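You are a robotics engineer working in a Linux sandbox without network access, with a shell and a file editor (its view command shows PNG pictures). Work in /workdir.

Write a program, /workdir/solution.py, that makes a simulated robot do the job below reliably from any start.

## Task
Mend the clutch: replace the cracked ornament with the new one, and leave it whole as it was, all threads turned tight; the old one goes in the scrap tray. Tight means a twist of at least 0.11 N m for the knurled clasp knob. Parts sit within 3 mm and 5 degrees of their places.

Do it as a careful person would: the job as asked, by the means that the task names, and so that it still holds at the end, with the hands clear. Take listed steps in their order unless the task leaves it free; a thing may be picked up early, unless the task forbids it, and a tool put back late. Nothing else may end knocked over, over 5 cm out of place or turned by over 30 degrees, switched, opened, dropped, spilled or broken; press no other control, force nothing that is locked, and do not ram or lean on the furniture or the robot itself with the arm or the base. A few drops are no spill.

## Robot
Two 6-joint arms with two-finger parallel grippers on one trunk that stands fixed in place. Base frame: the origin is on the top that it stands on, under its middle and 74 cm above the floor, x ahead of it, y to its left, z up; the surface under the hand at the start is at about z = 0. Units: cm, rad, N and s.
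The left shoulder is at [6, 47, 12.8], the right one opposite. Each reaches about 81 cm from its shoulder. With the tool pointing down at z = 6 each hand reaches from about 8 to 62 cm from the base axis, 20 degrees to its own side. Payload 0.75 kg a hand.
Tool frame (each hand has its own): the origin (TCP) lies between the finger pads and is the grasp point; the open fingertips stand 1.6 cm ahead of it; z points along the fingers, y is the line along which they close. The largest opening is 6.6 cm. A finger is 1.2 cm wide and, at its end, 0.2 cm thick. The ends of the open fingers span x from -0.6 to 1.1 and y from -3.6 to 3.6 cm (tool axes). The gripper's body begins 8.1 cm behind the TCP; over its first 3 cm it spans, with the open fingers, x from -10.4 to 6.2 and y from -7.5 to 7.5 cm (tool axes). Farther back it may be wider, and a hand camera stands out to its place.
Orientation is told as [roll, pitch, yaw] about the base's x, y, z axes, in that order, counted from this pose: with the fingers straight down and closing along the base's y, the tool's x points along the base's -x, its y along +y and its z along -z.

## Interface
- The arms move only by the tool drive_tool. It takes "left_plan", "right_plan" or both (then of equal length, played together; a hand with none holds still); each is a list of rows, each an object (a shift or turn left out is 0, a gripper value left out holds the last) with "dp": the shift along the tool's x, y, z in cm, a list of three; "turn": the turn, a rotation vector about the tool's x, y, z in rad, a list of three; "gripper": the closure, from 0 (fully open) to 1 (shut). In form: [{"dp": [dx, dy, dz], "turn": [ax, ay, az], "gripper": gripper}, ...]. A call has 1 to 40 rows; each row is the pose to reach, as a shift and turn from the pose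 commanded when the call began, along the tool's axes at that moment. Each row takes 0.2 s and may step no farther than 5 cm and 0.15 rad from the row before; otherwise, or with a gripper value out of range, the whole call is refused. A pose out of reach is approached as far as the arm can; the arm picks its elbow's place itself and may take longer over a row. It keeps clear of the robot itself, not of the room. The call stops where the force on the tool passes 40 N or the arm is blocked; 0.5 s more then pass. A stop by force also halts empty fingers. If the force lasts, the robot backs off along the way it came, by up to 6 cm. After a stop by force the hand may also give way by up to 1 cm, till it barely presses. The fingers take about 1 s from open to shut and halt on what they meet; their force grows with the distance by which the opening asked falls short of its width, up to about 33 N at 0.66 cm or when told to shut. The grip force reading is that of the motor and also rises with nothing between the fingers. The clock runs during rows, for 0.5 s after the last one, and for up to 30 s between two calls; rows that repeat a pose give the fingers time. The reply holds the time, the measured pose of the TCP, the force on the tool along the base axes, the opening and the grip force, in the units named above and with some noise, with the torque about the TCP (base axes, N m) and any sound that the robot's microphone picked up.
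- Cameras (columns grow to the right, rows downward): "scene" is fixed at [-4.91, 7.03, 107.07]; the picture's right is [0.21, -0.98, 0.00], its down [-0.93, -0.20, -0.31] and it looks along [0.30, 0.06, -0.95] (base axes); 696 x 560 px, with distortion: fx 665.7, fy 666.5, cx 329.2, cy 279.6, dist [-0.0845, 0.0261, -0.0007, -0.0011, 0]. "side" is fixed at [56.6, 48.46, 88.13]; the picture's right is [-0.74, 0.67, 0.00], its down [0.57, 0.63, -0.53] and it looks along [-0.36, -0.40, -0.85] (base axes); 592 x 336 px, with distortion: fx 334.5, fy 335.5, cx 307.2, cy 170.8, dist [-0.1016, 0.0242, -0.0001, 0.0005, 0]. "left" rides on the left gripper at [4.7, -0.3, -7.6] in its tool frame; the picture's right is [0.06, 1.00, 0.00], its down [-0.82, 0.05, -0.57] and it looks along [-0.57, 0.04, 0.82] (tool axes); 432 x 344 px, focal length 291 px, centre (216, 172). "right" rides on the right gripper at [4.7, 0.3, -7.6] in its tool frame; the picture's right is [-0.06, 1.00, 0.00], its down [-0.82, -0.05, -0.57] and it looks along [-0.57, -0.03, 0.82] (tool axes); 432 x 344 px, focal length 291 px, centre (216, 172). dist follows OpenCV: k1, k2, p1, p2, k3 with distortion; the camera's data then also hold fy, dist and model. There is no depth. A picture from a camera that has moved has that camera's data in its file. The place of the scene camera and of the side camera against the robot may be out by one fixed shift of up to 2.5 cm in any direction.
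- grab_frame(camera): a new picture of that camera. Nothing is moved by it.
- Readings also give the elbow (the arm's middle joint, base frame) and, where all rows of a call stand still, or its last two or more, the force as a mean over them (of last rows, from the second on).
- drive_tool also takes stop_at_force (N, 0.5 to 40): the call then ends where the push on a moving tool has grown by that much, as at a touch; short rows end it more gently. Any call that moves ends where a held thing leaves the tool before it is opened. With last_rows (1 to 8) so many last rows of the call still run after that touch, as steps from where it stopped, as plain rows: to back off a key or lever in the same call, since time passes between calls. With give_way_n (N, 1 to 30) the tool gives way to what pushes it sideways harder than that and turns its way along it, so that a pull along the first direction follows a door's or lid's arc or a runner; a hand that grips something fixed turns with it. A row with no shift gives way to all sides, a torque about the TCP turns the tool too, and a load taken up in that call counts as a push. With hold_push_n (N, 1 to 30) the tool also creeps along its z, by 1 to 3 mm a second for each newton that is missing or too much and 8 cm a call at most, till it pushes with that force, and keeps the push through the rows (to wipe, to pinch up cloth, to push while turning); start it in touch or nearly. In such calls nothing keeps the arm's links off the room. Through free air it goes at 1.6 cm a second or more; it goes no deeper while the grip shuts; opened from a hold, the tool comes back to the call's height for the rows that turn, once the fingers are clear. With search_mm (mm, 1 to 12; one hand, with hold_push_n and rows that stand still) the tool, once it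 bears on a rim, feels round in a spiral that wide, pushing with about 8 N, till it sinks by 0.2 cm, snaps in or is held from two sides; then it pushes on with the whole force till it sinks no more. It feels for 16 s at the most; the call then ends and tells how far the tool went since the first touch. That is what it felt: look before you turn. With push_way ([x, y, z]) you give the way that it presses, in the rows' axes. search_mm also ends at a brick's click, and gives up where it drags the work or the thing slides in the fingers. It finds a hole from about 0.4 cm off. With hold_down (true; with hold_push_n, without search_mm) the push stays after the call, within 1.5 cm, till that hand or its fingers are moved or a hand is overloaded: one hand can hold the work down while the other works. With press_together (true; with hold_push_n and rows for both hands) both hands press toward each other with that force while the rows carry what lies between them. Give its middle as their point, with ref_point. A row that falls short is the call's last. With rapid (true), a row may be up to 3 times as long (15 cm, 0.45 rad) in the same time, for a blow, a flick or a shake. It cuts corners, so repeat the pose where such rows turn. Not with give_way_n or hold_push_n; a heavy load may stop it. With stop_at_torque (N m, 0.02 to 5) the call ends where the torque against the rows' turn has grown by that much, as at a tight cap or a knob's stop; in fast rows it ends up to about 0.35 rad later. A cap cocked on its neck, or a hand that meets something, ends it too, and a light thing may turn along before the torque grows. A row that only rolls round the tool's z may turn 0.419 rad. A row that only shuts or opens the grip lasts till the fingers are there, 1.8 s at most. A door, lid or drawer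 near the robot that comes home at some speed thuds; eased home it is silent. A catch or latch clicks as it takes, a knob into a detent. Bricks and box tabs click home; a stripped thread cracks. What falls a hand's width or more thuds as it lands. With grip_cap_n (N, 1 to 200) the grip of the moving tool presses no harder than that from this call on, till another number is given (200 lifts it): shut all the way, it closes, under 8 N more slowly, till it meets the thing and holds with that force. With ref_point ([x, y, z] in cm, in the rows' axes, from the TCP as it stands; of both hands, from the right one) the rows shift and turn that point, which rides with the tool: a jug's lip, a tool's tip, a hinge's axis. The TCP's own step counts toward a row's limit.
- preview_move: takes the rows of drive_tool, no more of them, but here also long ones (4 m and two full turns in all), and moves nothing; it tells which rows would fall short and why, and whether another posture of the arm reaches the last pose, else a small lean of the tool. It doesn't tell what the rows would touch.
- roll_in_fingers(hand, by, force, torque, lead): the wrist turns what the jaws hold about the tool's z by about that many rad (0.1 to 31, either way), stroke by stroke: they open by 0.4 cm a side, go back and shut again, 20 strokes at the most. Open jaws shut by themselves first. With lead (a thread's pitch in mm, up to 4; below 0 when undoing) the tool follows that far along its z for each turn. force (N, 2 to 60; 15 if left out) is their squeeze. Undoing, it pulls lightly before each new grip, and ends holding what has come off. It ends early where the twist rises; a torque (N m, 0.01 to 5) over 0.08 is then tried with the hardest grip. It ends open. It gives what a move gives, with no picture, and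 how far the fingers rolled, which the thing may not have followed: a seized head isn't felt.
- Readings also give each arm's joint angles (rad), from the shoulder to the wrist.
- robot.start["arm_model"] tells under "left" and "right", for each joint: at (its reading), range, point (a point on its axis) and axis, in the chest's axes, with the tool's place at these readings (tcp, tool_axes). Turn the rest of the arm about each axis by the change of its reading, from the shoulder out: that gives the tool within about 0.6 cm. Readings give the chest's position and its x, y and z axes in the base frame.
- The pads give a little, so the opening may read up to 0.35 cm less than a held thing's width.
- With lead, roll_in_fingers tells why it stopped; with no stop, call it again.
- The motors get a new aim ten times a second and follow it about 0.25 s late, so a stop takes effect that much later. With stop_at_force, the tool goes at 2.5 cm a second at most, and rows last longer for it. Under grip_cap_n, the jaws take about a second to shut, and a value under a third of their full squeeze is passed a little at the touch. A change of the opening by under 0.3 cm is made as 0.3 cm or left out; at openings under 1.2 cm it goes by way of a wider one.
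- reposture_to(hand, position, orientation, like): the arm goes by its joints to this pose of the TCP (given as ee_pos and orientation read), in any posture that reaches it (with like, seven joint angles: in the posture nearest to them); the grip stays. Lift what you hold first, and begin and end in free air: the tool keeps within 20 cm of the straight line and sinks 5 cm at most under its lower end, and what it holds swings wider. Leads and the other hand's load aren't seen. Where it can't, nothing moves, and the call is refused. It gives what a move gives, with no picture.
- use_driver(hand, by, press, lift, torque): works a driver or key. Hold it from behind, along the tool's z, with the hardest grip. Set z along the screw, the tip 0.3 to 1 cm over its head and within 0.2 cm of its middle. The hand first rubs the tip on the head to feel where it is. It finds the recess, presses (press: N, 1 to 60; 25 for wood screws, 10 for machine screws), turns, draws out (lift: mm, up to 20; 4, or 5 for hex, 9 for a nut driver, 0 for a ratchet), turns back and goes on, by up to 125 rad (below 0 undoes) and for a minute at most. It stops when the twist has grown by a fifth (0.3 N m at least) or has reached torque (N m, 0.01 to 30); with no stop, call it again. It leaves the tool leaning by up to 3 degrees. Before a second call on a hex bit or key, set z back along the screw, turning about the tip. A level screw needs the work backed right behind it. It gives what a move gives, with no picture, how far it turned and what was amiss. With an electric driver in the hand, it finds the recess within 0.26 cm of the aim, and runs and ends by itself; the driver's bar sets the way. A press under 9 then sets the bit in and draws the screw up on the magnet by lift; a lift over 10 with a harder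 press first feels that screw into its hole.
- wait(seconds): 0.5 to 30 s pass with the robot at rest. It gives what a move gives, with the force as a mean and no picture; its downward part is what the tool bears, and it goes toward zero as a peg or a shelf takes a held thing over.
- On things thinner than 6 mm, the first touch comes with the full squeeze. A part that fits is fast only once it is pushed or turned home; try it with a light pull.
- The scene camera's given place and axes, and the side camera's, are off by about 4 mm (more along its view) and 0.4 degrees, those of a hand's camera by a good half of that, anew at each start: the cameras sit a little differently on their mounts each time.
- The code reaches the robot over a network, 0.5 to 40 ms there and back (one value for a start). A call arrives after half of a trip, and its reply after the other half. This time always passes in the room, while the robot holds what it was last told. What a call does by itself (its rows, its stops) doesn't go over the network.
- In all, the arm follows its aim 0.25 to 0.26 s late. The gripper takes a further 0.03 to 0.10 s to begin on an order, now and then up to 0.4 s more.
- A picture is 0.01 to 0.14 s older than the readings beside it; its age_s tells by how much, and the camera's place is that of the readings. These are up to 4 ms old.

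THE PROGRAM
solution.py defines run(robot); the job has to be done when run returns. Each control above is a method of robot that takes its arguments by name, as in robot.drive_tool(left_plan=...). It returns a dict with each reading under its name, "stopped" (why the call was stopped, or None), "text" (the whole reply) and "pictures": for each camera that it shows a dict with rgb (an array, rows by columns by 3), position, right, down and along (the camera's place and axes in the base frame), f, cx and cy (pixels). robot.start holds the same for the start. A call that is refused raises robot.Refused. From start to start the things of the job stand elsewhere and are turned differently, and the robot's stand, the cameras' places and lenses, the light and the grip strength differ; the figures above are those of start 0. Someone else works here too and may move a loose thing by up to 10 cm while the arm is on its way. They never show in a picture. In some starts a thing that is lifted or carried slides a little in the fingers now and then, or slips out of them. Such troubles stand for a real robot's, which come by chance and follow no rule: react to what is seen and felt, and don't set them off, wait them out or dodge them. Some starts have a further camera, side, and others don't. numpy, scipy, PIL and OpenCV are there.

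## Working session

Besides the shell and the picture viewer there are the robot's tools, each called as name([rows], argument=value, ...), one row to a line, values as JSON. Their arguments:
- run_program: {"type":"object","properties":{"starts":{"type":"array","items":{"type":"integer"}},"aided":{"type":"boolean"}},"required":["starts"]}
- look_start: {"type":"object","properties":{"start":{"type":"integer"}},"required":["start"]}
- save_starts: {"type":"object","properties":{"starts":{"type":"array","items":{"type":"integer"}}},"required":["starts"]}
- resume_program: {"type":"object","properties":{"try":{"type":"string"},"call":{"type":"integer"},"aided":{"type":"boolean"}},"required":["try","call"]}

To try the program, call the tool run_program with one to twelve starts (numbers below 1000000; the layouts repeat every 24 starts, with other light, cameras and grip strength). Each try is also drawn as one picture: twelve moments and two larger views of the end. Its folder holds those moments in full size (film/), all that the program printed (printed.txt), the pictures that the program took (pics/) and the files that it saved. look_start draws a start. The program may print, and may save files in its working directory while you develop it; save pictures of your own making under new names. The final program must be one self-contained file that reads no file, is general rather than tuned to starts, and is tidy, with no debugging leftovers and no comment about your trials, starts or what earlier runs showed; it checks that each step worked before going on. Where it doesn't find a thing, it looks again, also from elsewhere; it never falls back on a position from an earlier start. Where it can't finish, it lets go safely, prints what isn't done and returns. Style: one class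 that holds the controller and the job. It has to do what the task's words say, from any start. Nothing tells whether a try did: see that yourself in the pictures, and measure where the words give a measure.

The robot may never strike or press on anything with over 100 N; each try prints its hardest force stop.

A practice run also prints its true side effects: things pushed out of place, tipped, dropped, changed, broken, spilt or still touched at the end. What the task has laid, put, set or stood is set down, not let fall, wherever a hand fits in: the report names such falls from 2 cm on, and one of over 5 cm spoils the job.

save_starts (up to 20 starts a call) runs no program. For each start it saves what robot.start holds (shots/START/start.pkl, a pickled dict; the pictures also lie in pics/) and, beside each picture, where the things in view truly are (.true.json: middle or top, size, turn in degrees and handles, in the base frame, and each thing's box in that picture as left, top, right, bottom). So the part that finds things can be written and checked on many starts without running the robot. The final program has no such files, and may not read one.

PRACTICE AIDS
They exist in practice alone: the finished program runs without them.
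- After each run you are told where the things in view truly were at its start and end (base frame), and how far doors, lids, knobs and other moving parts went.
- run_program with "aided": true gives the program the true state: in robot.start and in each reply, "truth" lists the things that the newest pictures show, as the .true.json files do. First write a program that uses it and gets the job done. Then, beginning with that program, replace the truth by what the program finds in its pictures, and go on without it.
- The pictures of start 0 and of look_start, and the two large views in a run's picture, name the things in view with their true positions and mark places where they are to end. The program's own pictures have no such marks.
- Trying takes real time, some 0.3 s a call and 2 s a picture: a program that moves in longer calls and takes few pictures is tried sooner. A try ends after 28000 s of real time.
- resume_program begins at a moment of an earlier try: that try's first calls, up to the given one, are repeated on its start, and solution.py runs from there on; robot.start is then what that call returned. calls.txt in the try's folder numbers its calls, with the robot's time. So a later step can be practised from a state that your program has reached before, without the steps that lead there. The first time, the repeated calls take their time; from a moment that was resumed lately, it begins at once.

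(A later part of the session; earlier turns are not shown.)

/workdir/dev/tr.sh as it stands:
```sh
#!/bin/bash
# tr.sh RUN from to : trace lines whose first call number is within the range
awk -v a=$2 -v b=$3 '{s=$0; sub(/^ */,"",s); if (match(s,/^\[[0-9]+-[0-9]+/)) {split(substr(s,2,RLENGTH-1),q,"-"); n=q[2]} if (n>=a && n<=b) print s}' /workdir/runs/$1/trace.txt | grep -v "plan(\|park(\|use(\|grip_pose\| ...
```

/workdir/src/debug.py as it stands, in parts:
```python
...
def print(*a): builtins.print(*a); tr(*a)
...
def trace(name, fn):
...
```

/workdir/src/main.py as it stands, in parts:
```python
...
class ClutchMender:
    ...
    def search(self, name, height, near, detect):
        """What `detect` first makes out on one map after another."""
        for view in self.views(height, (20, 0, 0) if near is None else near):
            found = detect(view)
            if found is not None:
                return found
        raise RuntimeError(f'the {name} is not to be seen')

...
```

```bash
cd /workdir; for d in runs/0[2-5]*; do [ -f $d/trace.txt ] && grep -H "slipped out" $d/trace.txt | grep "Could not" ; done | sed 's/runs\///; s/\/trace.txt:Could not//' | awk '{print}' | cut -c1-130 | head -150
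```

```text
024_start2 take the knob off: the knob slipped out of the fingers.
024_start20 take the knob off: the knob slipped out of the fingers.
025_start20 put the cracked ornament in the tray: the cracked ornament slipped out of the fingers.
025_start31 take the knob off: the knob slipped out of the fingers.
025_start31 take the knob off: the knob slipped out of the fingers.
025_start31 take the knob off: the knob slipped out of the fingers.
025_start31 put the cracked ornament in the tray: the cracked ornament slipped out of the fingers.
025_start9 screw the knob on tight: the knob slipped out of the fingers.
027_start41 take the knob off: the knob slipped out of the fingers.
027_start44 screw the knob on tight: the knob slipped out of the fingers.
027_start44 screw the knob on tight: the knob slipped out of the fingers.
027_start44 screw the knob on tight: the knob slipped out of the fingers.
027_start44 screw the knob on tight: the knob slipped out of the fingers.
027_start47 take the knob off: the knob slipped out of the fingers.
027_start47 screw the knob on tight: the knob slipped out of the fingers.
027_start47 screw the knob on tight: the knob slipped out of the fingers.
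027_start47 screw the knob on tight: the knob slipped out of the fingers.
027_start47 screw the knob on tight: the knob slipped out of the fingers.
028_start55 take the knob off: the knob slipped out of the fingers.
028_start57 screw the knob on tight: the knob slipped out of the fingers.
028_start59 screw the knob on tight: the knob slipped out of the fingers.
028_start59 screw the knob on tight: the knob slipped out of the fingers.
029_start65 take the knob off: the knob slipped out of the fingers.
033_start95 take the knob off: the knob slipped out of the fingers.
033_start95 put the cracked ornament in the tray: the cracked ornament slipped out of the fingers.
033_start95 fit the new ornament: the new ornament slipped out of the fingers.
034_start100 take the knob off: the knob slipped out of the fingers.
034_start100 put the cracked ornament in the tray: the cracked ornament slipped out of the fingers.
034_start100 fit the new ornament: the new ornament slipped out of the fingers.
034_start100 screw the knob on tight: the knob slipped out of the fingers.
034_start101 take the knob off: the knob slipped out of the fingers.
034_start101 put the cracked ornament in the tray: the cracked ornament slipped out of the fingers.
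034_start101 fit the new ornament: the new ornament slipped out of the fingers.
034_start101 screw the knob on tight: the knob slipped out of the fingers.
034_start102 take the knob off: the knob slipped out of the fingers.
034_start102 take the knob off: the knob slipped out of the fingers.
034_start102 put the cracked ornament in the tray: the cracked ornament slipped out of the fingers.
034_start102 fit the new ornament: the new ornament slipped out of the fingers.
034_start95 take the knob off: the knob slipped out of the fingers.
034_start95 put the cracked ornament in the tray: the cracked ornament slipped out of the fingers.
034_start95 fit the new ornament: the new ornament slipped out of the fingers.
034_start95 screw the knob on tight: the knob slipped out of the fingers.
034_start96 take the knob off: the knob slipped out of the fingers.
034_start96 put the cracked ornament in the tray: the cracked ornament slipped out of the fingers.
034_start96 fit the new ornament: the new ornament slipped out of the fingers.
034_start97 take the knob off: the knob slipped out of the fingers.
034_start97 put the cracked ornament in the tray: the cracked ornament slipped out of the fingers.
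034_start98 take the knob off: the knob slipped out of the fingers.
034_start98 put the cracked ornament in the tray: the cracked ornament slipped out of the fingers.
034_start98 put the cracked ornament in the tray: the cracked ornament slipped out of the fingers.
034_start99 take the knob off: the knob slipped out of the fingers.
034_start99 put the cracked ornament in the tray: the cracked ornament slipped out of the fingers.
034_start99 fit the new ornament: the new ornament slipped out of the fingers.
034_start99 screw the knob on tight: the knob slipped out of the fingers.
036_start98 fit the new ornament: the new ornament slipped out of the fingers.
037_start100 take the knob off: the knob slipped out of the fingers.
037_start100 put the cracked ornament in the tray: the cracked ornament slipped out of the fingers.
037_start102 take the knob off: the knob slipped out of the fingers.
037_start102 put the cracked ornament in the tray: the cracked ornament slipped out of the fingers.
037_start106 take the knob off: the knob slipped out of the fingers.
037_start106 take the knob off: the knob slipped out of the fingers.
037_start106 put the cracked ornament in the tray: the cracked ornament slipped out of the fingers.
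037_start106 fit the new ornament: the new ornament slipped out of the fingers.
037_start106 screw the knob on tight: the knob slipped out of the fingers.
037_start107 take the knob off: the knob slipped out of the fingers.
037_start107 put the cracked ornament in the tray: the cracked ornament slipped out of the fingers.
037_start107 fit the new ornament: the new ornament slipped out of the fingers.
037_start95 take the knob off: the knob slipped out of the fingers.
037_start95 put the cracked ornament in the tray: the cracked ornament slipped out of the fingers.
037_start95 fit the new ornament: the new ornament slipped out of the fingers.
037_start95 screw the knob on tight: the knob slipped out of the fingers.
037_start95 screw the knob on tight: the knob slipped out of the fingers.
037_start96 take the knob off: the knob slipped out of the fingers.
037_start96 put the cracked ornament in the tray: the cracked ornament slipped out of the fingers.
037_start96 fit the new ornament: the new ornament slipped out of the fingers.
037_start96 screw the knob on tight: the knob slipped out of the fingers.
037_start97 take the knob off: the knob slipped out of the fingers.
037_start97 put the cracked ornament in the tray: the cracked ornament slipped out of the fingers.
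037_start97 fit the new ornament: the new ornament slipped out of the fingers.
037_start97 screw the knob on tight: the knob slipped out of the fingers.
037_start98 take the knob off: the knob slipped out of the fingers.
037_start98 put the cracked ornament in the tray: the cracked ornament slipped out of the fingers.
037_start98 fit the new ornament: the new ornament slipped out of the fingers.
037_start98 screw the knob on tight: the knob slipped out of the fingers.
037_start98 screw the knob on tight: the knob slipped out of the fingers.
038_start100 take the knob off: the knob slipped out of the fingers.
038_start100 put the cracked ornament in the tray: the cracked ornament slipped out of the fingers.
038_start100 fit the new ornament: the new ornament slipped out of the fingers.
038_start102 take the knob off: the knob slipped out of the fingers.
038_start102 put the cracked ornament in the tray: the cracked ornament slipped out of the fingers.
038_start102 fit the new ornament: the new ornament slipped out of the fingers.
038_start102 fit the new ornament: the new ornament slipped out of the fingers.
038_start102 fit the new ornament: the new ornament slipped out of the fingers.
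038_start102 screw the knob on tight: the knob slipped out of the fingers.
038_start107 take the knob off: the knob slipped out of the fingers.
038_start107 put the cracked ornament in the tray: the cracked ornament slipped out of the fingers.
038_start107 fit the new ornament: the new ornament slipped out of the fingers.
038_start107 screw the knob on tight: the knob slipped out of the fingers.
038_start97 take the knob off: the knob slipped out of the fingers.
038_start97 put the cracked ornament in the tray: the cracked ornament slipped out of the fingers.
038_start97 fit the new ornament: the new ornament slipped out of the fingers.
038_start98 take the knob off: the knob slipped out of the fingers.
038_start98 put the cracked ornament in the tray: the cracked ornament slipped out of the fingers.
042_start110 screw the knob on tight: the knob slipped out of the fingers.
042_start111 take the knob off: the knob slipped out of the fingers.
042_start111 put the cracked ornament in the tray: the cracked ornament slipped out of the fingers.
042_start111 put the cracked ornament in the tray: the cracked ornament slipped out of the fingers.
042_start113 take the knob off: the knob slipped out of the fingers.
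042_start113 take the knob off: the knob slipped out of the fingers.
042_start113 take the knob off: the knob slipped out of the fingers.
042_start113 take the knob off: the knob slipped out of the fingers.
042_start116 take the knob off: the knob slipped out of the fingers.
043_start110 take the knob off: the knob slipped out of the fingers.
043_start121 take the knob off: the knob slipped out of the fingers.
043_start124 screw the knob on tight: the knob slipped out of the fingers.
044_start102 fit the new ornament: the new ornament slipped out of the fingers.
045_start130 take the knob off: the knob slipped out of the fingers.
045_start130 put the cracked ornament in the tray: the cracked ornament slipped out of the fingers.
045_start130 fit the new ornament: the new ornament slipped out of the fingers.
045_start131 take the knob off: the knob slipped out of the fingers.
045_start131 put the cracked ornament in the tray: the cracked ornament slipped out of the fingers.
045_start131 fit the new ornament: the new ornament slipped out of the fingers.
045_start131 screw the knob on tight: the knob slipped out of the fingers.
045_start133 take the knob off: the knob slipped out of the fingers.
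045_start133 put the cracked ornament in the tray: the cracked ornament slipped out of the fingers.
045_start133 put the cracked ornament in the tray: the cracked ornament slipped out of the fingers.
045_start133 fit the new ornament: the new ornament slipped out of the fingers.
045_start133 fit the new ornament: the new ornament slipped out of the fingers.
045_start135 take the knob off: the knob slipped out of the fingers.
045_start135 put the cracked ornament in the tray: the cracked ornament slipped out of the fingers.
045_start135 fit the new ornament: the new ornament slipped out of the fingers.
045_start135 screw the knob on tight: the knob slipped out of the fingers.
045_start135 screw the knob on tight: the knob slipped out of the fingers.
045_start137 take the knob off: the knob slipped out of the fingers.
045_start137 put the cracked ornament in the tray: the cracked ornament slipped out of the fingers.
045_start137 fit the new ornament: the new ornament slipped out of the fingers.
045_start137 screw the knob on tight: the knob slipped out of the fingers.
045_start138 take the knob off: the knob slipped out of the fingers.
045_start138 put the cracked ornament in the tray: the cracked ornament slipped out of the fingers.
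045_start138 fit the new ornament: the new ornament slipped out of the fingers.
045_start140 take the knob off: the knob slipped out of the fingers.
045_start140 put the cracked ornament in the tray: the cracked ornament slipped out of the fingers.
045_start140 fit the new ornament: the new ornament slipped out of the fingers.
045_start143 take the knob off: the knob slipped out of the fingers.
045_start143 put the cracked ornament in the tray: the cracked ornament slipped out of the fingers.
045_start143 fit the new ornament: the new ornament slipped out of the fingers.
045_start143 screw the knob on tight: the knob slipped out of the fingers.
046_start150 screw the knob on tight: the knob slipped out of the fingers.
046_start152 screw the knob on tight: the knob slipped out of the fingers.
049_start149 screw the knob on tight: the knob slipped out of the fingers.
```

```bash
cd /workdir; cat > dev/sl.py <<'E'
import re,sys,glob
for d in sorted(sum([glob.glob(f'/workdir/runs/{p}_*') for p in sys.argv[1:]],[])):
    try: L=open(d+'/trace.txt').read().split('\n')
    except: continue
    if not any('left the tool' in l or 'slipped out' in l for l in L): continue
    print(d[-12:])
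    cur=None; out=[]
    for l in L:
        m=re.search(r'\[(\d+)-\d+ t\d+\] grasp\((\w+),([a-z ]+),.*open ([\d.]+)',l)
        if m:
            if cur and len(cur)>1: out.append(cur)
            cur=[f'{m[1]} {m[3][:5]} o{m[4]}']
        m=re.search(r'watch_held.*-> True.* held T\[([^\]]*)\]',l)
        if m and cur is not None:
            v=[float(x) for x in m[1].split()]; s=f'({v[0]:.2f},{v[2]:.2f})'
            cur.append(s)
        m=re.search(r'!! (\d+) drive_tool stopped in row (\d+).*left the tool',l)
        if m and cur is not None: cur.append(f'SLIP@{m[1]}r{m[2]}')
    if cur and len(cur)>1: out.append(cur)
    for c in out: print('   ',' '.join(c)[:200])
E
python3 dev/sl.py 042 043 046 052 053
```

```text
042_start110
    89 knob o2.41 (0.03,0.56) (0.03,0.57)
    141 crack o3.67 (0.15,0.69) (0.15,0.69)
    199 new o o3.4 (0.17,0.72) (0.15,0.74) (0.13,0.79) (0.14,0.79) (0.14,0.79)
    260 knob o2.35 (0.23,0.86) SLIP@263r6
    354 knob o2.38 (0.01,0.87)
    400 knob o2.38 (0.09,0.77)
    440 knob o2.38 (0.07,1.00)
    481 knob o2.38 (-0.07,0.91)
    532 knob o2.38 (0.12,0.68)
    579 knob o2.38 (0.17,0.91)
    627 knob o2.38 (-0.01,0.69)
    682 knob o2.38 (-0.05,1.21)
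    730 knob o2.38 (0.05,0.97)
    782 knob o2.38 (-0.01,0.71)
    833 knob o2.31 (-0.06,0.93)
    877 knob o2.31 (-0.05,0.88)
    926 knob o2.31 (0.07,0.77)
    974 knob o2.24 (0.07,0.39) (0.14,0.40) (0.14,0.38) (0.13,0.39) (0.11,0.41) (0.09,0.49)
042_start111
    71 knob o2.39 (0.01,0.77) (0.02,0.75) SLIP@84r7
    157 crack o3.4 (0.17,0.62) (0.19,0.61) SLIP@176r6
    252 new o o3.65 (0.09,1.02) (0.09,1.03) (0.09,1.04) (0.09,1.04) (0.09,1.03)
    306 knob o2.3 (0.00,1.06) (0.01,1.25) (0.05,1.20) (0.06,1.18) (0.11,1.19) (0.01,1.38)
042_start113
    69 knob o2.38 (0.28,0.61) (0.27,0.61)
    91 knob o2.34 (-0.07,0.99) (-0.07,0.99)
    113 knob o2.34 SLIP@114r5
    137 knob o2.42 (0.20,0.93)
    157 knob o2.34 (0.07,0.88)
    175 knob o2.38 SLIP@176r13
    199 knob o2.4 (0.34,0.71) (0.34,0.71) SLIP@211r2
    242 knob o2.34 (0.29,0.68)
    267 knob o2.4 SLIP@268r6
    296 knob o2.3 (0.02,0.65) (-0.00,0.68)
    342 crack o3.65 (0.26,0.78) (0.27,0.78)
    419 new o o3.55 (0.15,1.08) (0.12,1.13) (0.02,1.16) (0.03,1.14) (0.03,1.14)
    498 knob o2.38 (0.01,0.83) (0.03,0.81) (0.10,0.71) (0.13,0.68) (0.13,0.72) (0.04,0.86)
042_start116
    79 knob o2.36 (0.13,0.72) (0.10,0.75) SLIP@93r11
    118 crack o3.64 (0.17,0.65) (0.14,0.67)
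    189 new o o3.4 (0.04,0.94) (0.03,0.93) (0.03,0.94) (0.03,0.94) (0.03,0.94)
    248 knob o2.4 (0.05,0.90) (0.06,0.90) (0.14,0.79) (0.13,0.81) (0.11,0.85) (0.17,0.80)
043_start110
    86 knob o2.41 (0.07,0.96) (0.05,0.99) SLIP@104r1
    136 crack o3.64 (0.17,0.68) (0.15,0.69)
    204 new o o3.54 (0.07,0.90) (-0.04,0.92) (-0.05,0.94) (-0.05,0.94) (-0.05,0.93)
    261 knob o2.31 (-0.11,0.67) (-0.01,0.74) (-0.01,0.73) (-0.02,0.75) (-0.03,0.79) (-0.06,0.86)
043_start121
    69 knob o2.41 (0.10,0.79) (0.09,0.80) SLIP@82r7
    111 crack o3.64 (0.19,0.68) (0.18,0.68)
    184 new o o3.6 (0.15,0.94) (0.14,0.94) (0.14,0.94) (0.14,0.95) (0.14,0.95)
    252 knob o2.3 (0.02,1.04) (0.08,0.92) (0.10,0.90) (0.08,0.92) (0.07,0.98) (0.09,0.96)
043_start124
    70 knob o2.28 (0.08,0.58) (0.08,0.57)
    115 crack o3.64 (0.28,0.67) (0.28,0.68)
    182 new o o3.48 (0.11,0.75) (0.12,0.74) (0.12,0.75) (0.12,0.75) (0.11,0.75)
    251 knob o2.28 (-0.15,1.11) SLIP@254r7
    325 knob o2.36 (-0.10,0.93) (-0.02,0.77) (0.01,0.73) (-0.04,0.79) (0.07,0.77) (0.08,0.72)
046_start150
    93 knob o2.28 (0.02,0.87) (0.02,0.87)
    140 crack o3.64 (0.16,0.80) (0.16,0.81)
    208 new o o3.48 (-0.05,0.92) (-0.06,0.92) (-0.06,0.94) (-0.06,0.94) (-0.07,0.94)
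    281 knob o2.28 (-0.11,0.78) SLIP@284r4
    419 knob o2.36 (0.11,0.96) (0.15,0.88) (0.18,0.84) (0.18,0.84) (0.20,0.88) (0.24,0.84)
046_start152
    82 knob o2.41 (0.17,0.59) (0.16,0.60)
    138 crack o3.48 (0.18,0.80) (0.18,0.80)
    194 new o o3.48 (0.12,0.86) (0.08,1.16) (0.08,1.16) (0.07,1.15) (0.07,1.16)
    247 knob o2.41 SLIP@248r4
    280 knob o2.33 (-0.14,1.00) (-0.11,0.95) (-0.06,0.86) (-0.09,0.91) (-0.08,0.91) (-0.11,0.99)
052_start155
    77 knob o2.41 (0.14,0.80) (0.14,0.80) SLIP@93r7
    124 crack o3.61 (0.33,0.75) (0.32,0.77)
    200 new o o3.65 (0.35,0.91) (0.35,0.90)
    259 new o o3.64 (0.12,1.01) (0.13,1.03) (0.13,1.03) (0.13,1.03) (0.13,1.02)
    313 knob o2.31 (-0.05,0.94) (-0.01,0.88) (0.03,0.83) (0.01,0.85) (-0.01,0.88) (0.03,0.86)
052_start157
    72 knob o2.4 (-0.19,1.00) (-0.21,1.05) SLIP@85r1
    122 crack o3.63 (0.28,0.63) (0.27,0.65)
    191 new o o3.4 (0.32,0.89) (0.32,1.21) (0.32,1.22) (0.33,1.21) (0.33,1.21)
052_start158
    91 knob o2.4 (0.13,0.66) (0.13,0.66) SLIP@100r13
    130 crack o3.65 (0.34,0.73) (0.33,0.75)
    209 new o o3.42 (-0.06,0.94) (-0.08,0.97) (-0.07,0.97) (-0.07,0.97) (-0.07,0.97)
    324 knob o2.4 (0.10,0.89) (0.16,0.89) (0.19,0.85) (0.17,0.87) (0.14,0.90) (0.18,0.85)
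052_start161
    70 knob o2.39 (0.07,0.82) (0.06,0.83) SLIP@83r5
    120 crack o3.63 (0.21,0.57) (0.22,0.56)
    179 new o o3.57 (0.32,1.05) (0.32,1.07) (0.31,1.07) (0.31,1.06) (0.31,1.07)
    246 knob o2.35 (0.11,0.81) (0.13,0.77) (0.18,0.71) (0.18,0.71) (0.34,0.62) (0.26,0.85)
053_start172
    87 knob o2.29 (-0.06,0.85) (-0.06,0.85)
    130 crack o3.64 (0.18,0.72) (0.16,0.73)
    210 new o o3.49 (0.29,0.80)
    273 new o o3.61 (0.21,0.84) (0.21,0.86) (0.21,0.86) (0.21,0.86) (0.22,0.86)
    345 knob o2.29 (0.03,1.06) SLIP@348r4
    389 knob o2.38 SLIP@391r4
    511 knob o2.42 (0.01,0.82) SLIP@514r6
    555 knob o2.42 (-0.02,0.86) SLIP@558r6
    626 knob o2.42 (0.02,0.84) (0.05,0.84) (0.10,0.76) (0.08,0.80) (0.08,0.80) (0.11,0.81)
053_start174
    73 knob o2.39 (-0.08,1.11) (-0.07,1.09)
    131 crack o3.65 (0.29,0.70) (0.27,0.72)
    189 new o o3.5 (0.00,0.85) (-0.06,0.88) (-0.05,0.90) (-0.04,0.92) (-0.04,0.89)
    260 knob o2.28 (-0.17,1.66) SLIP@264r20
    294 knob o2.34 (-0.12,1.17) SLIP@297r7
    335 knob o2.36 (-0.04,0.97) (-0.06,1.08) (-0.04,1.08) (-0.01,1.02) (-0.00,1.01) (0.01,0.91)
053_start177
    80 knob o2.31 (0.09,0.71) (0.09,0.71) SLIP@93r1
    119 crack o3.65 (0.28,0.67) (0.27,0.67)
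    184 new o o3.65 (0.13,0.68) (0.08,0.70) (0.08,0.71) (0.08,0.71) (0.09,0.70)
    253 knob o2.35 SLIP@255r4
    370 knob o2.39 (-0.01,0.75) (0.03,0.74) (0.05,0.71) (0.01,0.76) (-0.00,0.76) (-0.02,0.79)
```

```bash
cd /workdir; dev/tr.sh 053_start172 180 280 200; grep -n "RAISED" runs/053_start172/trace.txt | head -8 | cut -c1-220
```

```text
[180-180 t227] watch_clutch(right) -> True hits 103 share 0.79 clutch T[24.14  5.52 12.11]z[0.1 0. ]
[184-184 t234] watch_clutch(right) -> True hits 146 share 0.82 clutch T[24.11  5.33 12.06]z[ 0.1 -0.1]
[173-184 t234] calibrate(right) dq [ 0.03 -0.13  0.   -0.91 -1.34  0.78] floor -0.04
[186-193 t247] spot(right,new ornament) -> True hits 3 share 0.15 rest [43.61 -4.65  1.28] axis [0. 0. 1.] TRUE [43.3, -4.9, 1.0] tilt 0
[195-195 t250] settle(right,T[43.55 -4.71  5.24]z[11.2 12.7],0.30) miss [ 0.1  -0.09 -0.01] [ 0.04 -0.23 -0.1 ]
[196-196 t250] stays(right,new ornament) -> True hits 19 share 0.88 rest [43.59 -4.77  1.21] axis [ 0. -0.  1.] TRUE [43.3, -4.9, 1.0] tilt 0
[197-200 t254] settle(right,T[43.53 -4.84  3.18]z[11.2 12.7]) miss [-0.07 -0.03 -0.15] [0.05 0.4  0.04]
[201-208 t259] slide(right,[0.2  0.   0.95],T[43.59 -4.77  1.21]z[0. 0.],0,0.12,0.40) -> True
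[209-209 t259] stays(right,new ornament) -> True hits 16 share 0.90 rest [43.63 -4.83  1.18] axis [ 0. -0.  1.] TRUE [43.3, -4.9, 1.0] tilt 0
[194-209 t259] reach_table(right,new ornament,T[43.55 -4.71  2.24]z[11.2 12.7]) -> True
[210-210 t261] grasp(right,new ornament,T[43.63 -4.83  1.18]z[0. 0.]) TRUE [43.3, -4.9, 1.0] tilt 0 undone 44.4 tw 0.04 open 3.49 F [-2.7, -3.0, 1.7] M [0.11, -0.02, 0.06]
[213-212 t262] watch_held(right,..) -> True hits 16 share 0.86 held T[ 0.29 -0.04  0.8 ]z[-15.1  -0.1] TRUE [43.0, -5.3, 2.2] tilt 1
[173-212 t262] pick_up(right,new ornament,0.30) -> True
[173-212 t262] fetch(new ornament,[left,right]) -> {arm=right lean=0.30 yaws=[0.84,0.03]}
[213-212 t262] offer(right,0.03,0.30) -> RAISED
[170-212 t262] fit_new_ornament(False) -> RAISED
Could not fit the new ornament: the right arm does not reach that far.
[214-213 t264] free_spot(new ornament,[right,0.30],[left,0],7) -> [ 8.52 15.57  0.96]
[217-216 t272] settle(right,T[ 8.48 15.6   5.31]z[-4.3 16.3],0.40) miss [0.22 0.17 0.13] [-0.14 -0.25 -0.14]
[214-216 t272] hover(right,[ 8.52 15.57  0.96],0.30)
[217-229 t282] slide(right,[ 0.29 -0.04  0.8 ],T[ 8.52 15.57  0.96]z[0. 0.],-1.50,0.40,0.40) -> False TRUE [8.2, 15.7, 1.0] tilt 1
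[217-231 t285] put_down(right,[ 8.52 15.57  0.96])
[214-231 t285] set_aside(right)
[213-235 t294] let_go()
[239-238 t299] watch_clutch(left,..,True) -> True hits 118 share 1.00 clutch T[24.17  4.51 11.86]z[ 0.2 -0.2]
[241-240 t301] watch_clutch(left,..,True) -> True hits 131 share 0.89 clutch T[24.24  4.54 11.96]z[0.4 0.4]
[236-240 t301] height_on_stud(left,new ornament) hits 3 share 0.15
[241-243 t307] search(new ornament,1.00,[ 8.5  15.79  0.81],..) -> [ 8.75 15.1   1.  ]
[241-243 t307] find(new ornament)
[245-252 t325] spot(left,new ornament) -> True hits 3 share 0.14 rest [ 6.08 11.97  0.95] axis [-0. -0.  1.] TRUE [5.0, 11.0, 1.0] tilt 0
[244-252 t325] pick_up(left,new ornament,0) -> False
[254-259 t338] spot(left,new ornament) -> True hits 3 share 0.14 rest [4.6  9.67 0.89] axis [-0.  0.  1.] TRUE [4.2, 9.8, 1.0] tilt 0
[265-265 t354] settle(left,T[4.74 9.81 4.84]z[0. 0.],0.30) miss [ 0.08  0.08 -0.14] [-0.07  0.18 -0.15]
[266-266 t354] stays(left,new ornament) -> True hits 19 share 0.81 rest [4.49 9.64 0.9 ] axis [-0.  0.  1.] TRUE [4.2, 9.8, 1.0] tilt 0
[267-267 t355] settle(left,T[4.63 9.78 2.85]z[0. 0.]) miss [-0.07  0.03  0.14] [0.14 0.06 0.41]
[268-271 t358] slide(left,[0.2  0.   0.95],T[4.49 9.64 0.9 ]z[0. 0.],0,0.12,0.40) -> True
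[272-272 t358] stays(left,new ornament) -> True hits 15 share 0.71 rest [4.49 9.69 0.89] axis [-0.  0.  1.] TRUE [4.2, 9.8, 1.0] tilt 0
[260-272 t358] reach_table(left,new ornament,T[4.74 9.81 1.84]z[0. 0.]) -> True
[273-273 t360] grasp(left,new ornament,T[4.49 9.69 0.89]z[0. 0.]) TRUE [4.3, 9.6, 1.0] tilt 0 undone 44.4 tw -0.10 open 3.61 F [-0.3, -1.8, 2.5] M [0.1, 0.0, -0.1]
[276-275 t361] watch_held(left,..) -> True hits 15 share 0.71 held T[0.21 0.01 0.84]z[ 0.4 -0.1] TRUE [4.3, 10.3, 3.1] tilt 1
[253-275 t361] pick_up(left,new ornament,0) -> True
[244-275 t361] fetch(new ornament,[left,right]) -> {arm=left lean=0 yaws=[0.53,0.04]}
[280-279 t368] watch_held(left,..) -> True hits 16 share 0.75 held T[0.21 0.01 0.86]z[-0.1 -0.1] rel [ 0.17 -0.1   7.22] tilt 0.7 TRUE [ 0.2 -0.2  7.2] tilt 1 yaw -150.0 cl [24.0, 5.0, 8.0] 0
[280-279 t368] watch_clutch(left,..,True) -> True hits 133 share 0.95 clutch T[24.27  4.52 11.95]z[0.1 0.3] rel [ 0.14 -0.09  7.24] tilt 0.9 TRUE [ 0.2 -0.2  7.2] tilt 1 yaw -150.0 cl [24.0, 5.0, 8.0]
162:      [213-212 t262] travel(right,T[24.2   5.36 19.6 ]z[15.  -0.6]) -> RAISED
163:    [213-212 t262] offer(right,0.03,0.30) -> RAISED
164:  [170-212 t262] fit_new_ornament(False) -> RAISED
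273:        [348-349 t435] travel(left,T[24.26  4.53 19.76]z[-0.1  0.4]) -> RAISED
274:      [348-349 t435] offer(left,0.03,0) -> RAISED
275:    [348-349 t435] start_thread(left,0.03) -> RAISED
276:  [321-349 t435] put_knob_on(False) -> RAISED
318:            [391-392 t497] travel(left,T[ 9.83 21.94  5.12]z[45.8 -8.7]) -> RAISED
```

```bash
cd /workdir; cp src/main.py solution.py; python3 -m py_compile solution.py && echo ok; awk 'length>120' solution.py | wc -l; python3 -m pyflakes solution.py 2>&1 | head; python3 - <<'E'
import ast,re,collections
s=open('/workdir/solution.py').read(); t=ast.parse(s)
names=[n.name for n in ast.walk(t) if isinstance(n,ast.FunctionDef)]+[x.id for n in t.body if isinstance(n,ast.Assign) for tt in n.targets for x in ast.walk(tt) if isinstance(x,ast.Name)]+[a.asname or a.name for n in t.body if isinstance(n,(ast.Import,ast.ImportFrom)) for a in n.names]
print('unused:',[n for n in names if len(re.findall(r'\b'+n+r'\b',s))<2])
E
grep -n "open(\|pickle\|truth\|TODO\|debug" solution.py
```

```text
ok
0
python3.13: No module named pyflakes
unused: ['run', '__init__']
```

run_program(starts=[178,179,180,181,182,183,184,185,186,187,188,189])

```text
start 178: the program ran to its end; ended at 545 s after 425 calls; force stops 0; side effects: none; picture: runs/054_start178/film.png
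truly, at the start (base frame, cm): ornament middle [43.3, 0.7, 1.0], turned -177.0 degrees; knurled clasp knob middle [29.0, 10.0, 15.1], turned -90.0 degrees; cracked ornament middle [29.0, 10.0, 13.1], turned -90.0 degrees; scrap tray top [24.4, 36.5, 0.4], turned -84.0 degrees; scrap tray middle [24.4, 36.5, 1.3], turned -84.0 degrees; box clutch middle [29.0, 10.0, 8.0], turned -90.0 degrees; leaflet middle [63.1, 21.6, 13.3], turned -79.0 degrees
truly, at the end (base frame, cm): ornament middle [28.9, 10.1, 13.1], turned -121.0 degrees; knurled clasp knob middle [29.0, 10.0, 15.1], turned -125.0 degrees; cracked ornament middle [24.3, 35.4, 1.4], turned -115.0 degrees; scrap tray top [24.4, 36.5, 0.4], turned -84.0 degrees; scrap tray middle [24.4, 36.5, 1.3], turned -84.0 degrees; box clutch middle [29.0, 10.0, 8.0], turned -91.0 degrees
Could not take the knob off: the knob slipped out of the fingers.
The clutch is mended.

start 179: the program ran to its end; ended at 537 s after 425 calls; force stops 0; side effects: none; picture: runs/054_start179/film.png
truly, at the start (base frame, cm): ornament middle [30.8, -15.4, 1.0], turned -24.0 degrees; knurled clasp knob middle [29.0, 10.0, 15.1], turned -90.0 degrees; cracked ornament middle [29.0, 10.0, 13.1], turned -90.0 degrees; scrap tray top [24.2, 35.5, 0.4], turned -68.0 degrees; box clutch middle [29.0, 10.0, 8.0], turned -90.0 degrees; scrap tray middle [24.2, 35.5, 1.3], turned -68.0 degrees; leaflet middle [61.0, 12.1, 13.3], turned -92.0 degrees
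truly, at the end (base frame, cm): ornament middle [29.0, 10.1, 13.1], turned 0.0 degrees; knurled clasp knob middle [29.0, 10.0, 15.1], turned 177.0 degrees; cracked ornament middle [23.6, 34.8, 1.4], turned -101.0 degrees; scrap tray top [24.2, 35.5, 0.4], turned -68.0 degrees; scrap tray middle [24.2, 35.5, 1.3], turned -68.0 degrees; box clutch middle [29.0, 10.0, 8.0], turned -91.0 degrees
Could not fit the new ornament: the new ornament and the stud are not made out.
Could not screw the knob on tight: the knob is not where it was.
The clutch is mended.

start 180: the program ran to its end; ended at 468 s after 372 calls; force stops 0; side effects: none; picture: runs/054_start180/film.png
truly, at the start (base frame, cm): ornament middle [15.7, -19.0, 1.0], turned 71.0 degrees; knurled clasp knob middle [29.0, 0.0, 15.1], turned -90.0 degrees; cracked ornament middle [29.0, 0.0, 13.1], turned -90.0 degrees; scrap tray top [21.6, 22.2, 0.4], turned -93.0 degrees; box clutch middle [29.0, 0.0, 8.0], turned -90.0 degrees; scrap tray middle [21.6, 22.2, 1.3], turned -93.0 degrees; leaflet middle [66.4, -2.2, 13.3], turned -92.0 degrees
truly, at the end (base frame, cm): ornament middle [29.0, 0.1, 13.1], turned -4.0 degrees; knurled clasp knob middle [29.0, 0.1, 15.1], turned -55.0 degrees; cracked ornament middle [22.1, 21.7, 1.4], turned -137.0 degrees; scrap tray top [21.6, 22.2, 0.4], turned -93.0 degrees; scrap tray middle [21.6, 22.2, 1.3], turned -93.0 degrees
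Could not screw the knob on tight: the knob is not where it was.
The clutch is mended.

start 181: the program ran to its end; ended at 451 s after 373 calls; force stops 0; side effects: none; picture: runs/054_start181/film.png
truly, at the start (base frame, cm): ornament middle [6.4, -16.5, 1.0], turned -71.0 degrees; knurled clasp knob middle [24.0, -10.0, 15.1], turned -90.0 degrees; cracked ornament middle [24.0, -10.0, 13.1], turned -90.0 degrees; scrap tray top [39.6, 17.4, 0.4], turned -72.0 degrees; box clutch middle [24.0, -10.0, 8.0], turned -90.0 degrees; scrap tray middle [39.6, 17.4, 1.3], turned -72.0 degrees; leaflet middle [62.3, -1.1, 13.3], turned -92.0 degrees
truly, at the end (base frame, cm): ornament middle [24.0, -10.1, 13.1], turned -150.0 degrees; knurled clasp knob middle [24.0, -10.1, 15.1], turned -52.0 degrees; cracked ornament middle [40.0, 16.7, 1.4], turned -125.0 degrees; scrap tray top [39.6, 18.2, 0.4], turned -71.0 degrees; box clutch middle [24.0, -10.1, 8.0], turned -91.0 degrees; scrap tray middle [39.6, 18.2, 1.3], turned -71.0 degrees; repair ticket middle [60.4, -43.0, 3.1], turned -90.0 degrees
The clutch is mended.

start 182: the program ran to its end; ended at 491 s after 392 calls; force stops 0; side effects: none; picture: runs/054_start182/film.png
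truly, at the start (base frame, cm): ornament middle [17.5, -3.0, 1.0], turned -149.0 degrees; knurled clasp knob middle [29.0, 0.0, 15.1], turned -90.0 degrees; cracked ornament middle [29.0, 0.0, 13.1], turned -90.0 degrees; scrap tray top [22.8, 34.3, 0.4], turned -97.0 degrees; scrap tray middle [22.8, 34.3, 1.3], turned -97.0 degrees; box clutch middle [29.0, 0.0, 8.0], turned -90.0 degrees; leaflet middle [64.4, 3.3, 13.3], turned -83.0 degrees
truly, at the end (base frame, cm): ornament middle [29.0, 0.0, 13.1], turned 58.0 degrees; knurled clasp knob middle [29.0, 0.0, 15.1], turned -73.0 degrees; cracked ornament middle [22.6, 33.5, 1.4], turned -135.0 degrees; scrap tray top [22.8, 34.3, 0.4], turned -97.0 degrees; scrap tray middle [22.8, 34.3, 1.3], turned -97.0 degrees
The clutch is mended.

start 183: the program ran to its end; ended at 548 s after 453 calls; force stops 1, the hardest at 40 N; side effects: none; picture: runs/054_start183/film.png
truly, at the start (base frame, cm): ornament middle [24.2, 23.3, 1.0], turned 167.0 degrees; knurled clasp knob middle [11.0, 10.0, 15.1], turned 90.0 degrees; cracked ornament middle [11.0, 10.0, 13.1], turned 90.0 degrees; scrap tray top [18.4, -19.5, 0.4], turned 57.0 degrees; scrap tray middle [18.4, -19.5, 1.3], turned 57.0 degrees
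truly, at the end (base frame, cm): ornament middle [11.1, 10.0, 13.1], turned -150.0 degrees; knurled clasp knob middle [11.0, 10.0, 15.1], turned 121.0 degrees; cracked ornament middle [17.9, -19.3, 1.4], turned -163.0 degrees; scrap tray top [18.3, -19.2, 0.4], turned 57.0 degrees; scrap tray middle [18.3, -19.2, 1.3], turned 57.0 degrees; box clutch middle [11.0, 10.0, 8.0], turned 89.0 degrees
Could not screw the knob on tight: the left arm was stopped: stopped in row 1 (left hand): the force on the tool passed its limit at 40 N (the readings are from after the stop); the commanded pose is now the measured one.
the knob slipped out of the fingers.
The clutch is mended.

start 184: the program ran to its end; ended at 480 s after 394 calls; force stops 0; side effects: none; picture: runs/054_start184/film.png
truly, at the start (base frame, cm): ornament middle [33.0, -17.1, 1.0], turned -160.0 degrees; knurled clasp knob middle [29.0, 0.0, 15.1], turned -90.0 degrees; cracked ornament middle [29.0, 0.0, 13.1], turned -90.0 degrees; scrap tray top [22.0, 22.8, 0.4], turned -79.0 degrees; box clutch middle [29.0, 0.0, 8.0], turned -90.0 degrees; scrap tray middle [22.0, 22.8, 1.3], turned -79.0 degrees; leaflet middle [58.2, 1.6, 13.3], turned -71.0 degrees
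truly, at the end (base frame, cm): ornament middle [29.0, -0.1, 13.1], turned 124.0 degrees; knurled clasp knob middle [29.0, 0.0, 15.1], turned -117.0 degrees; cracked ornament middle [23.6, 20.8, 1.4], turned -132.0 degrees; scrap tray top [21.6, 22.7, 0.4], turned -79.0 degrees; scrap tray middle [21.6, 22.7, 1.3], turned -79.0 degrees
The clutch is mended.

start 185: the program ran to its end; ended at 496 s after 375 calls; force stops 0; side effects: none; picture: runs/054_start185/film.png
truly, at the start (base frame, cm): ornament middle [21.2, 8.9, 1.0], turned 57.0 degrees; knurled clasp knob middle [11.0, 10.0, 15.1], turned 90.0 degrees; cracked ornament middle [11.0, 10.0, 13.1], turned 90.0 degrees; scrap tray top [1.6, -13.6, 0.4], turned 89.0 degrees; box clutch middle [11.0, 10.0, 8.0], turned 90.0 degrees
truly, at the end (base frame, cm): ornament middle [10.9, 10.1, 13.1], turned -118.0 degrees; knurled clasp knob middle [11.0, 10.0, 15.1], turned -69.0 degrees; cracked ornament middle [1.8, -12.3, 1.4], turned 135.0 degrees; scrap tray top [1.5, -13.8, 0.4], turned 89.0 degrees; box clutch middle [11.0, 10.0, 8.0], turned 89.0 degrees
Could not screw the knob on tight: the left arm fell short.
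The clutch is mended.

start 186: the program ran to its end; ended at 498 s after 415 calls; force stops 0; side effects: none; picture: runs/054_start186/film.png
truly, at the start (base frame, cm): ornament middle [33.5, -11.4, 1.0], turned 124.0 degrees; knurled clasp knob middle [24.0, 0.0, 15.1], turned -90.0 degrees; cracked ornament middle [24.0, 0.0, 13.1], turned -90.0 degrees; scrap tray top [40.6, 17.2, 0.4], turned -60.0 degrees; box clutch middle [24.0, 0.0, 8.0], turned -90.0 degrees; scrap tray middle [40.6, 17.2, 1.3], turned -60.0 degrees; leaflet middle [62.2, 7.4, 13.3], turned -93.0 degrees
truly, at the end (base frame, cm): ornament middle [24.0, 0.0, 13.1], turned 133.0 degrees; knurled clasp knob middle [24.0, 0.0, 15.1], turned -76.0 degrees; cracked ornament middle [40.5, 17.1, 1.4], turned -96.0 degrees; scrap tray top [40.6, 17.2, 0.4], turned -60.0 degrees; scrap tray middle [40.6, 17.2, 1.3], turned -60.0 degrees
The clutch is mended.

start 187: the program ran to its end; ended at 464 s after 372 calls; force stops 0; side effects: none; picture: runs/054_start187/film.png
truly, at the start (base frame, cm): ornament middle [18.3, -28.3, 1.0], turned -76.0 degrees; knurled clasp knob middle [29.0, 0.0, 15.1], turned -90.0 degrees; cracked ornament middle [29.0, 0.0, 13.1], turned -90.0 degrees; scrap tray top [36.8, 31.1, 0.4], turned -102.0 degrees; box clutch middle [29.0, 0.0, 8.0], turned -90.0 degrees; scrap tray middle [36.8, 31.1, 1.3], turned -102.0 degrees; leaflet middle [58.2, 6.6, 13.3], turned -81.0 degrees
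truly, at the end (base frame, cm): ornament middle [29.1, 0.0, 13.1], turned -112.0 degrees; knurled clasp knob middle [29.0, 0.0, 15.1], turned -162.0 degrees; cracked ornament middle [36.8, 30.4, 1.4], turned -142.0 degrees; scrap tray top [36.8, 31.1, 0.4], turned -102.0 degrees; scrap tray middle [36.8, 31.1, 1.3], turned -102.0 degrees
The clutch is mended.

start 188: the program ran to its end; ended at 502 s after 403 calls; force stops 0; side effects: none; picture: runs/054_start188/film.png
truly, at the start (base frame, cm): ornament middle [27.2, -21.2, 1.0], turned -13.0 degrees; knurled clasp knob middle [24.0, 5.0, 15.1], turned -90.0 degrees; cracked ornament middle [24.0, 5.0, 13.1], turned -90.0 degrees; scrap tray top [40.6, 32.2, 0.4], turned -59.0 degrees; box clutch middle [24.0, 5.0, 8.0], turned -90.0 degrees; scrap tray middle [40.6, 32.2, 1.3], turned -59.0 degrees; leaflet middle [64.1, 8.9, 13.3], turned -95.0 degrees
truly, at the end (base frame, cm): ornament middle [23.9, 5.1, 13.1], turned -62.0 degrees; knurled clasp knob middle [23.9, 5.1, 15.1], turned -71.0 degrees; cracked ornament middle [40.8, 31.2, 1.4], turned -99.0 degrees; scrap tray top [40.6, 32.2, 0.4], turned -59.0 degrees; scrap tray middle [40.6, 32.2, 1.3], turned -59.0 degrees; box clutch middle [23.9, 5.1, 8.0], turned -90.0 degrees
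The clutch is mended.

start 189: the program ran to its end; ended at 476 s after 389 calls; force stops 0; side effects: none; picture: runs/054_start189/film.png
truly, at the start (base frame, cm): ornament middle [22.1, -19.7, 1.0], turned -97.0 degrees; knurled clasp knob middle [29.0, 0.0, 15.1], turned -90.0 degrees; cracked ornament middle [29.0, 0.0, 13.1], turned -90.0 degrees; scrap tray top [39.4, 22.3, 0.4], turned -101.0 degrees; box clutch middle [29.0, 0.0, 8.0], turned -90.0 degrees; scrap tray middle [39.4, 22.3, 1.3], turned -101.0 degrees; leaflet middle [61.3, 6.3, 13.3], turned -79.0 degrees
truly, at the end (base frame, cm): ornament middle [28.9, 0.1, 13.1], turned -151.0 degrees; knurled clasp knob middle [29.0, 0.0, 15.1], turned -7.0 degrees; cracked ornament middle [39.7, 22.8, 1.4], turned -131.0 degrees; scrap tray top [39.4, 22.3, 0.4], turned -101.0 degrees; scrap tray middle [39.4, 22.3, 1.3], turned -101.0 degrees
The clutch is mended.
```

View /workdir/runs/054_start183/film.png

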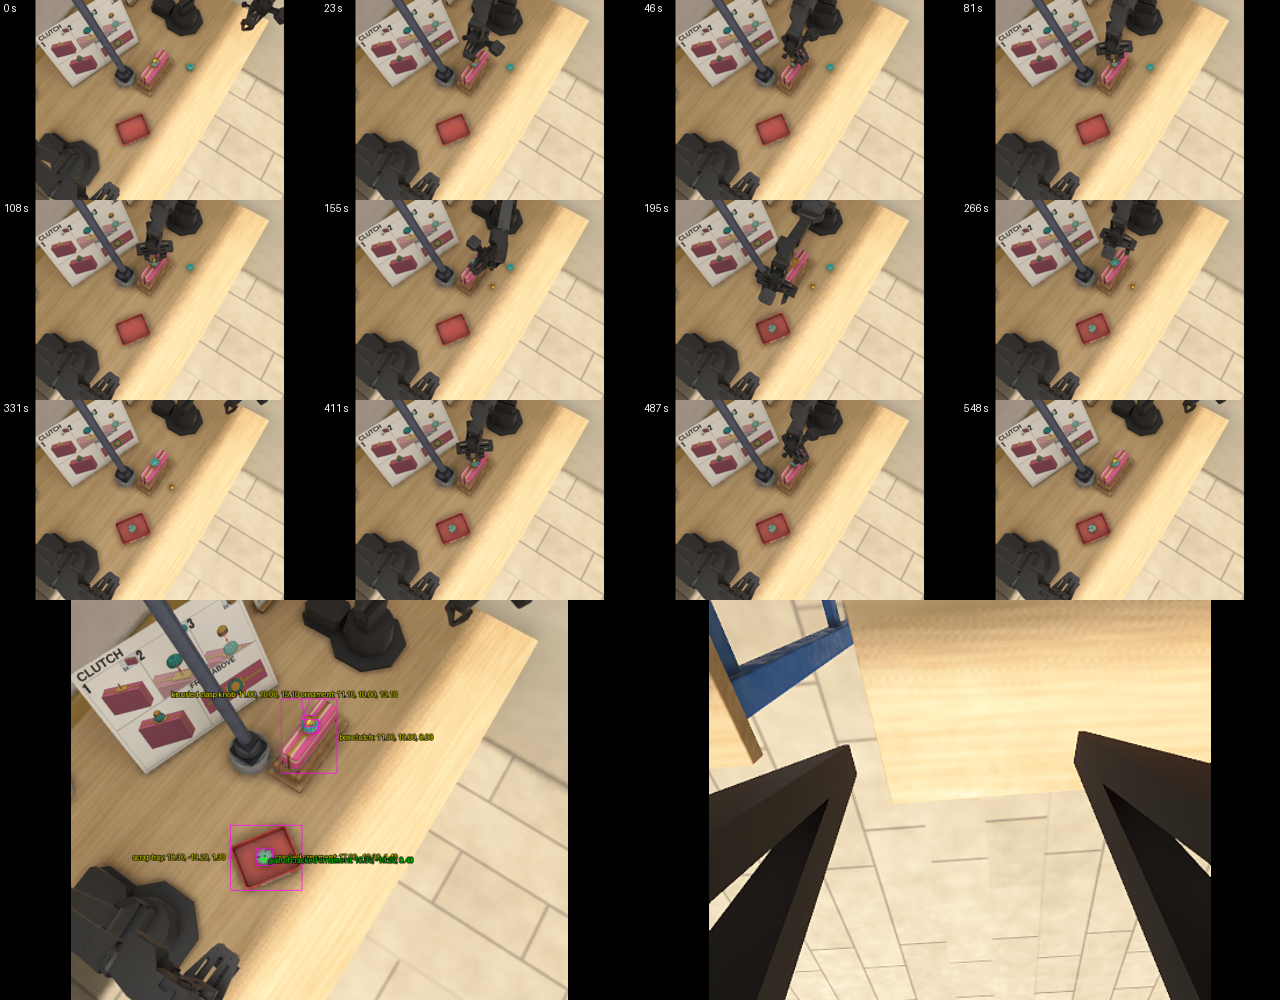

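```bash
cd /workdir/runs/054_start183; ls; ls pics | tail -50 | tr '\n' ' '; grep -n -i "stop" calls.txt | cut -c1-250 | head -20; sed -n 1,5p calls.txt | cut -c1-250
```

```text
calls.txt
film
film.png
pics
printed.txt
solution.py
286_left.json 286_left.png 289_left.json 289_left.png 293_left.json 293_left.png 295_left.json 295_left.png 305_left.json 305_left.png 322_left.json 322_left.png 324_left.json 324_left.png 327_scene.json 327_scene.png 328_scene.json 328_scene.png 332_left.json 332_left.png 336_left.json 336_left.png 340_left.json 340_left.png 344_left.json 344_left.png 349_left.json 349_left.png 353_left.json 353_left.png 357_left.json 357_left.png 366_left.json 366_left.png 369_left.json 369_left.png 373_left.json 373_left.png 384_left.json 384_left.png 395_left.json 395_left.png 405_left.json 405_left.png 416_left.json 416_left.png 426_left.json 426_left.png 495_left.json 495_left.png 1 1.6 s drive_tool
2 2.6 s drive_tool
3 2.6 s grab_frame
4 2.8 s grab_frame
5 3.2 s grab_frame
```

```bash
cd /workdir/runs/054_start183; python3 - <<'E'
import cv2,numpy as np,glob,json
fs=sorted(glob.glob('pics/*.png'))
fs=[f for f in fs if 275<=int(f[5:8])<=345]
ims=[]
for f in fs:
    im=cv2.resize(cv2.imread(f),(432,344)); cv2.putText(im,f[5:],(3,14),0,0.5,(255,0,0),1); ims.append(im)
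ims=ims[:16]
ims+=[np.zeros_like(ims[0])]*(-len(ims)%4)
cv2.imwrite('/tmp/m.png',np.vstack([np.hstack(ims[i:i+4]) for i in range(0,len(ims),4)]))
print(fs)
E
awk '$2>280 && $2<345' calls.txt | tr '\n' ';'
```

```text
['pics/276_left.png', 'pics/286_left.png', 'pics/289_left.png', 'pics/293_left.png', 'pics/295_left.png', 'pics/305_left.png', 'pics/322_left.png', 'pics/324_left.png', 'pics/327_scene.png', 'pics/328_scene.png', 'pics/332_left.png', 'pics/336_left.png', 'pics/340_left.png', 'pics/344_left.png']
245 280.4 s drive_tool;246 281.2 s drive_tool;247 281.9 s drive_tool;248 282.6 s drive_tool;249 283.3 s drive_tool;250 284.0 s drive_tool;251 284.9 s drive_tool;252 285.6 s drive_tool;253 285.6 s grab_frame;254 286.9 s drive_tool;255 288.2 s drive_tool;256 288.2 s grab_frame;257 290.4 s drive_tool;258 292.9 s drive_tool;259 293.6 s drive_tool;260 293.7 s grab_frame;261 294.7 s drive_tool;262 294.7 s grab_frame;263 295.6 s drive_tool;264 296.3 s drive_tool;265 297.0 s drive_tool;266 297.7 s drive_tool;267 298.4 s drive_tool;268 299.2 s drive_tool;269 299.9 s drive_tool;270 300.6 s drive_tool;271 300.6 s grab_frame;272 301.6 s drive_tool;273 302.3 s drive_tool;274 303.0 s drive_tool;275 303.7 s drive_tool;276 304.4 s drive_tool;277 305.3 s drive_tool;278 307.1 s drive_tool;279 309.6 s drive_tool;280 311.5 s drive_tool;281 313.5 s wait;282 315.0 s drive_tool;283 316.9 s drive_tool;284 320.2 s drive_tool;285 321.0 s drive_tool;286 324.7 s drive_tool;287 324.7 s grab_frame;288 327.0 s drive_tool;289 327.0 s grab_frame;290 331.2 s drive_tool;291 331.2 s grab_frame;292 331.4 s grab_frame;293 332.5 s drive_tool;294 336.0 s drive_tool;295 337.5 s drive_tool;296 337.5 s grab_frame;297 339.9 s drive_tool;298 342.9 s drive_tool;299 344.6 s drive_tool;300 344.6 s grab_frame;
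```

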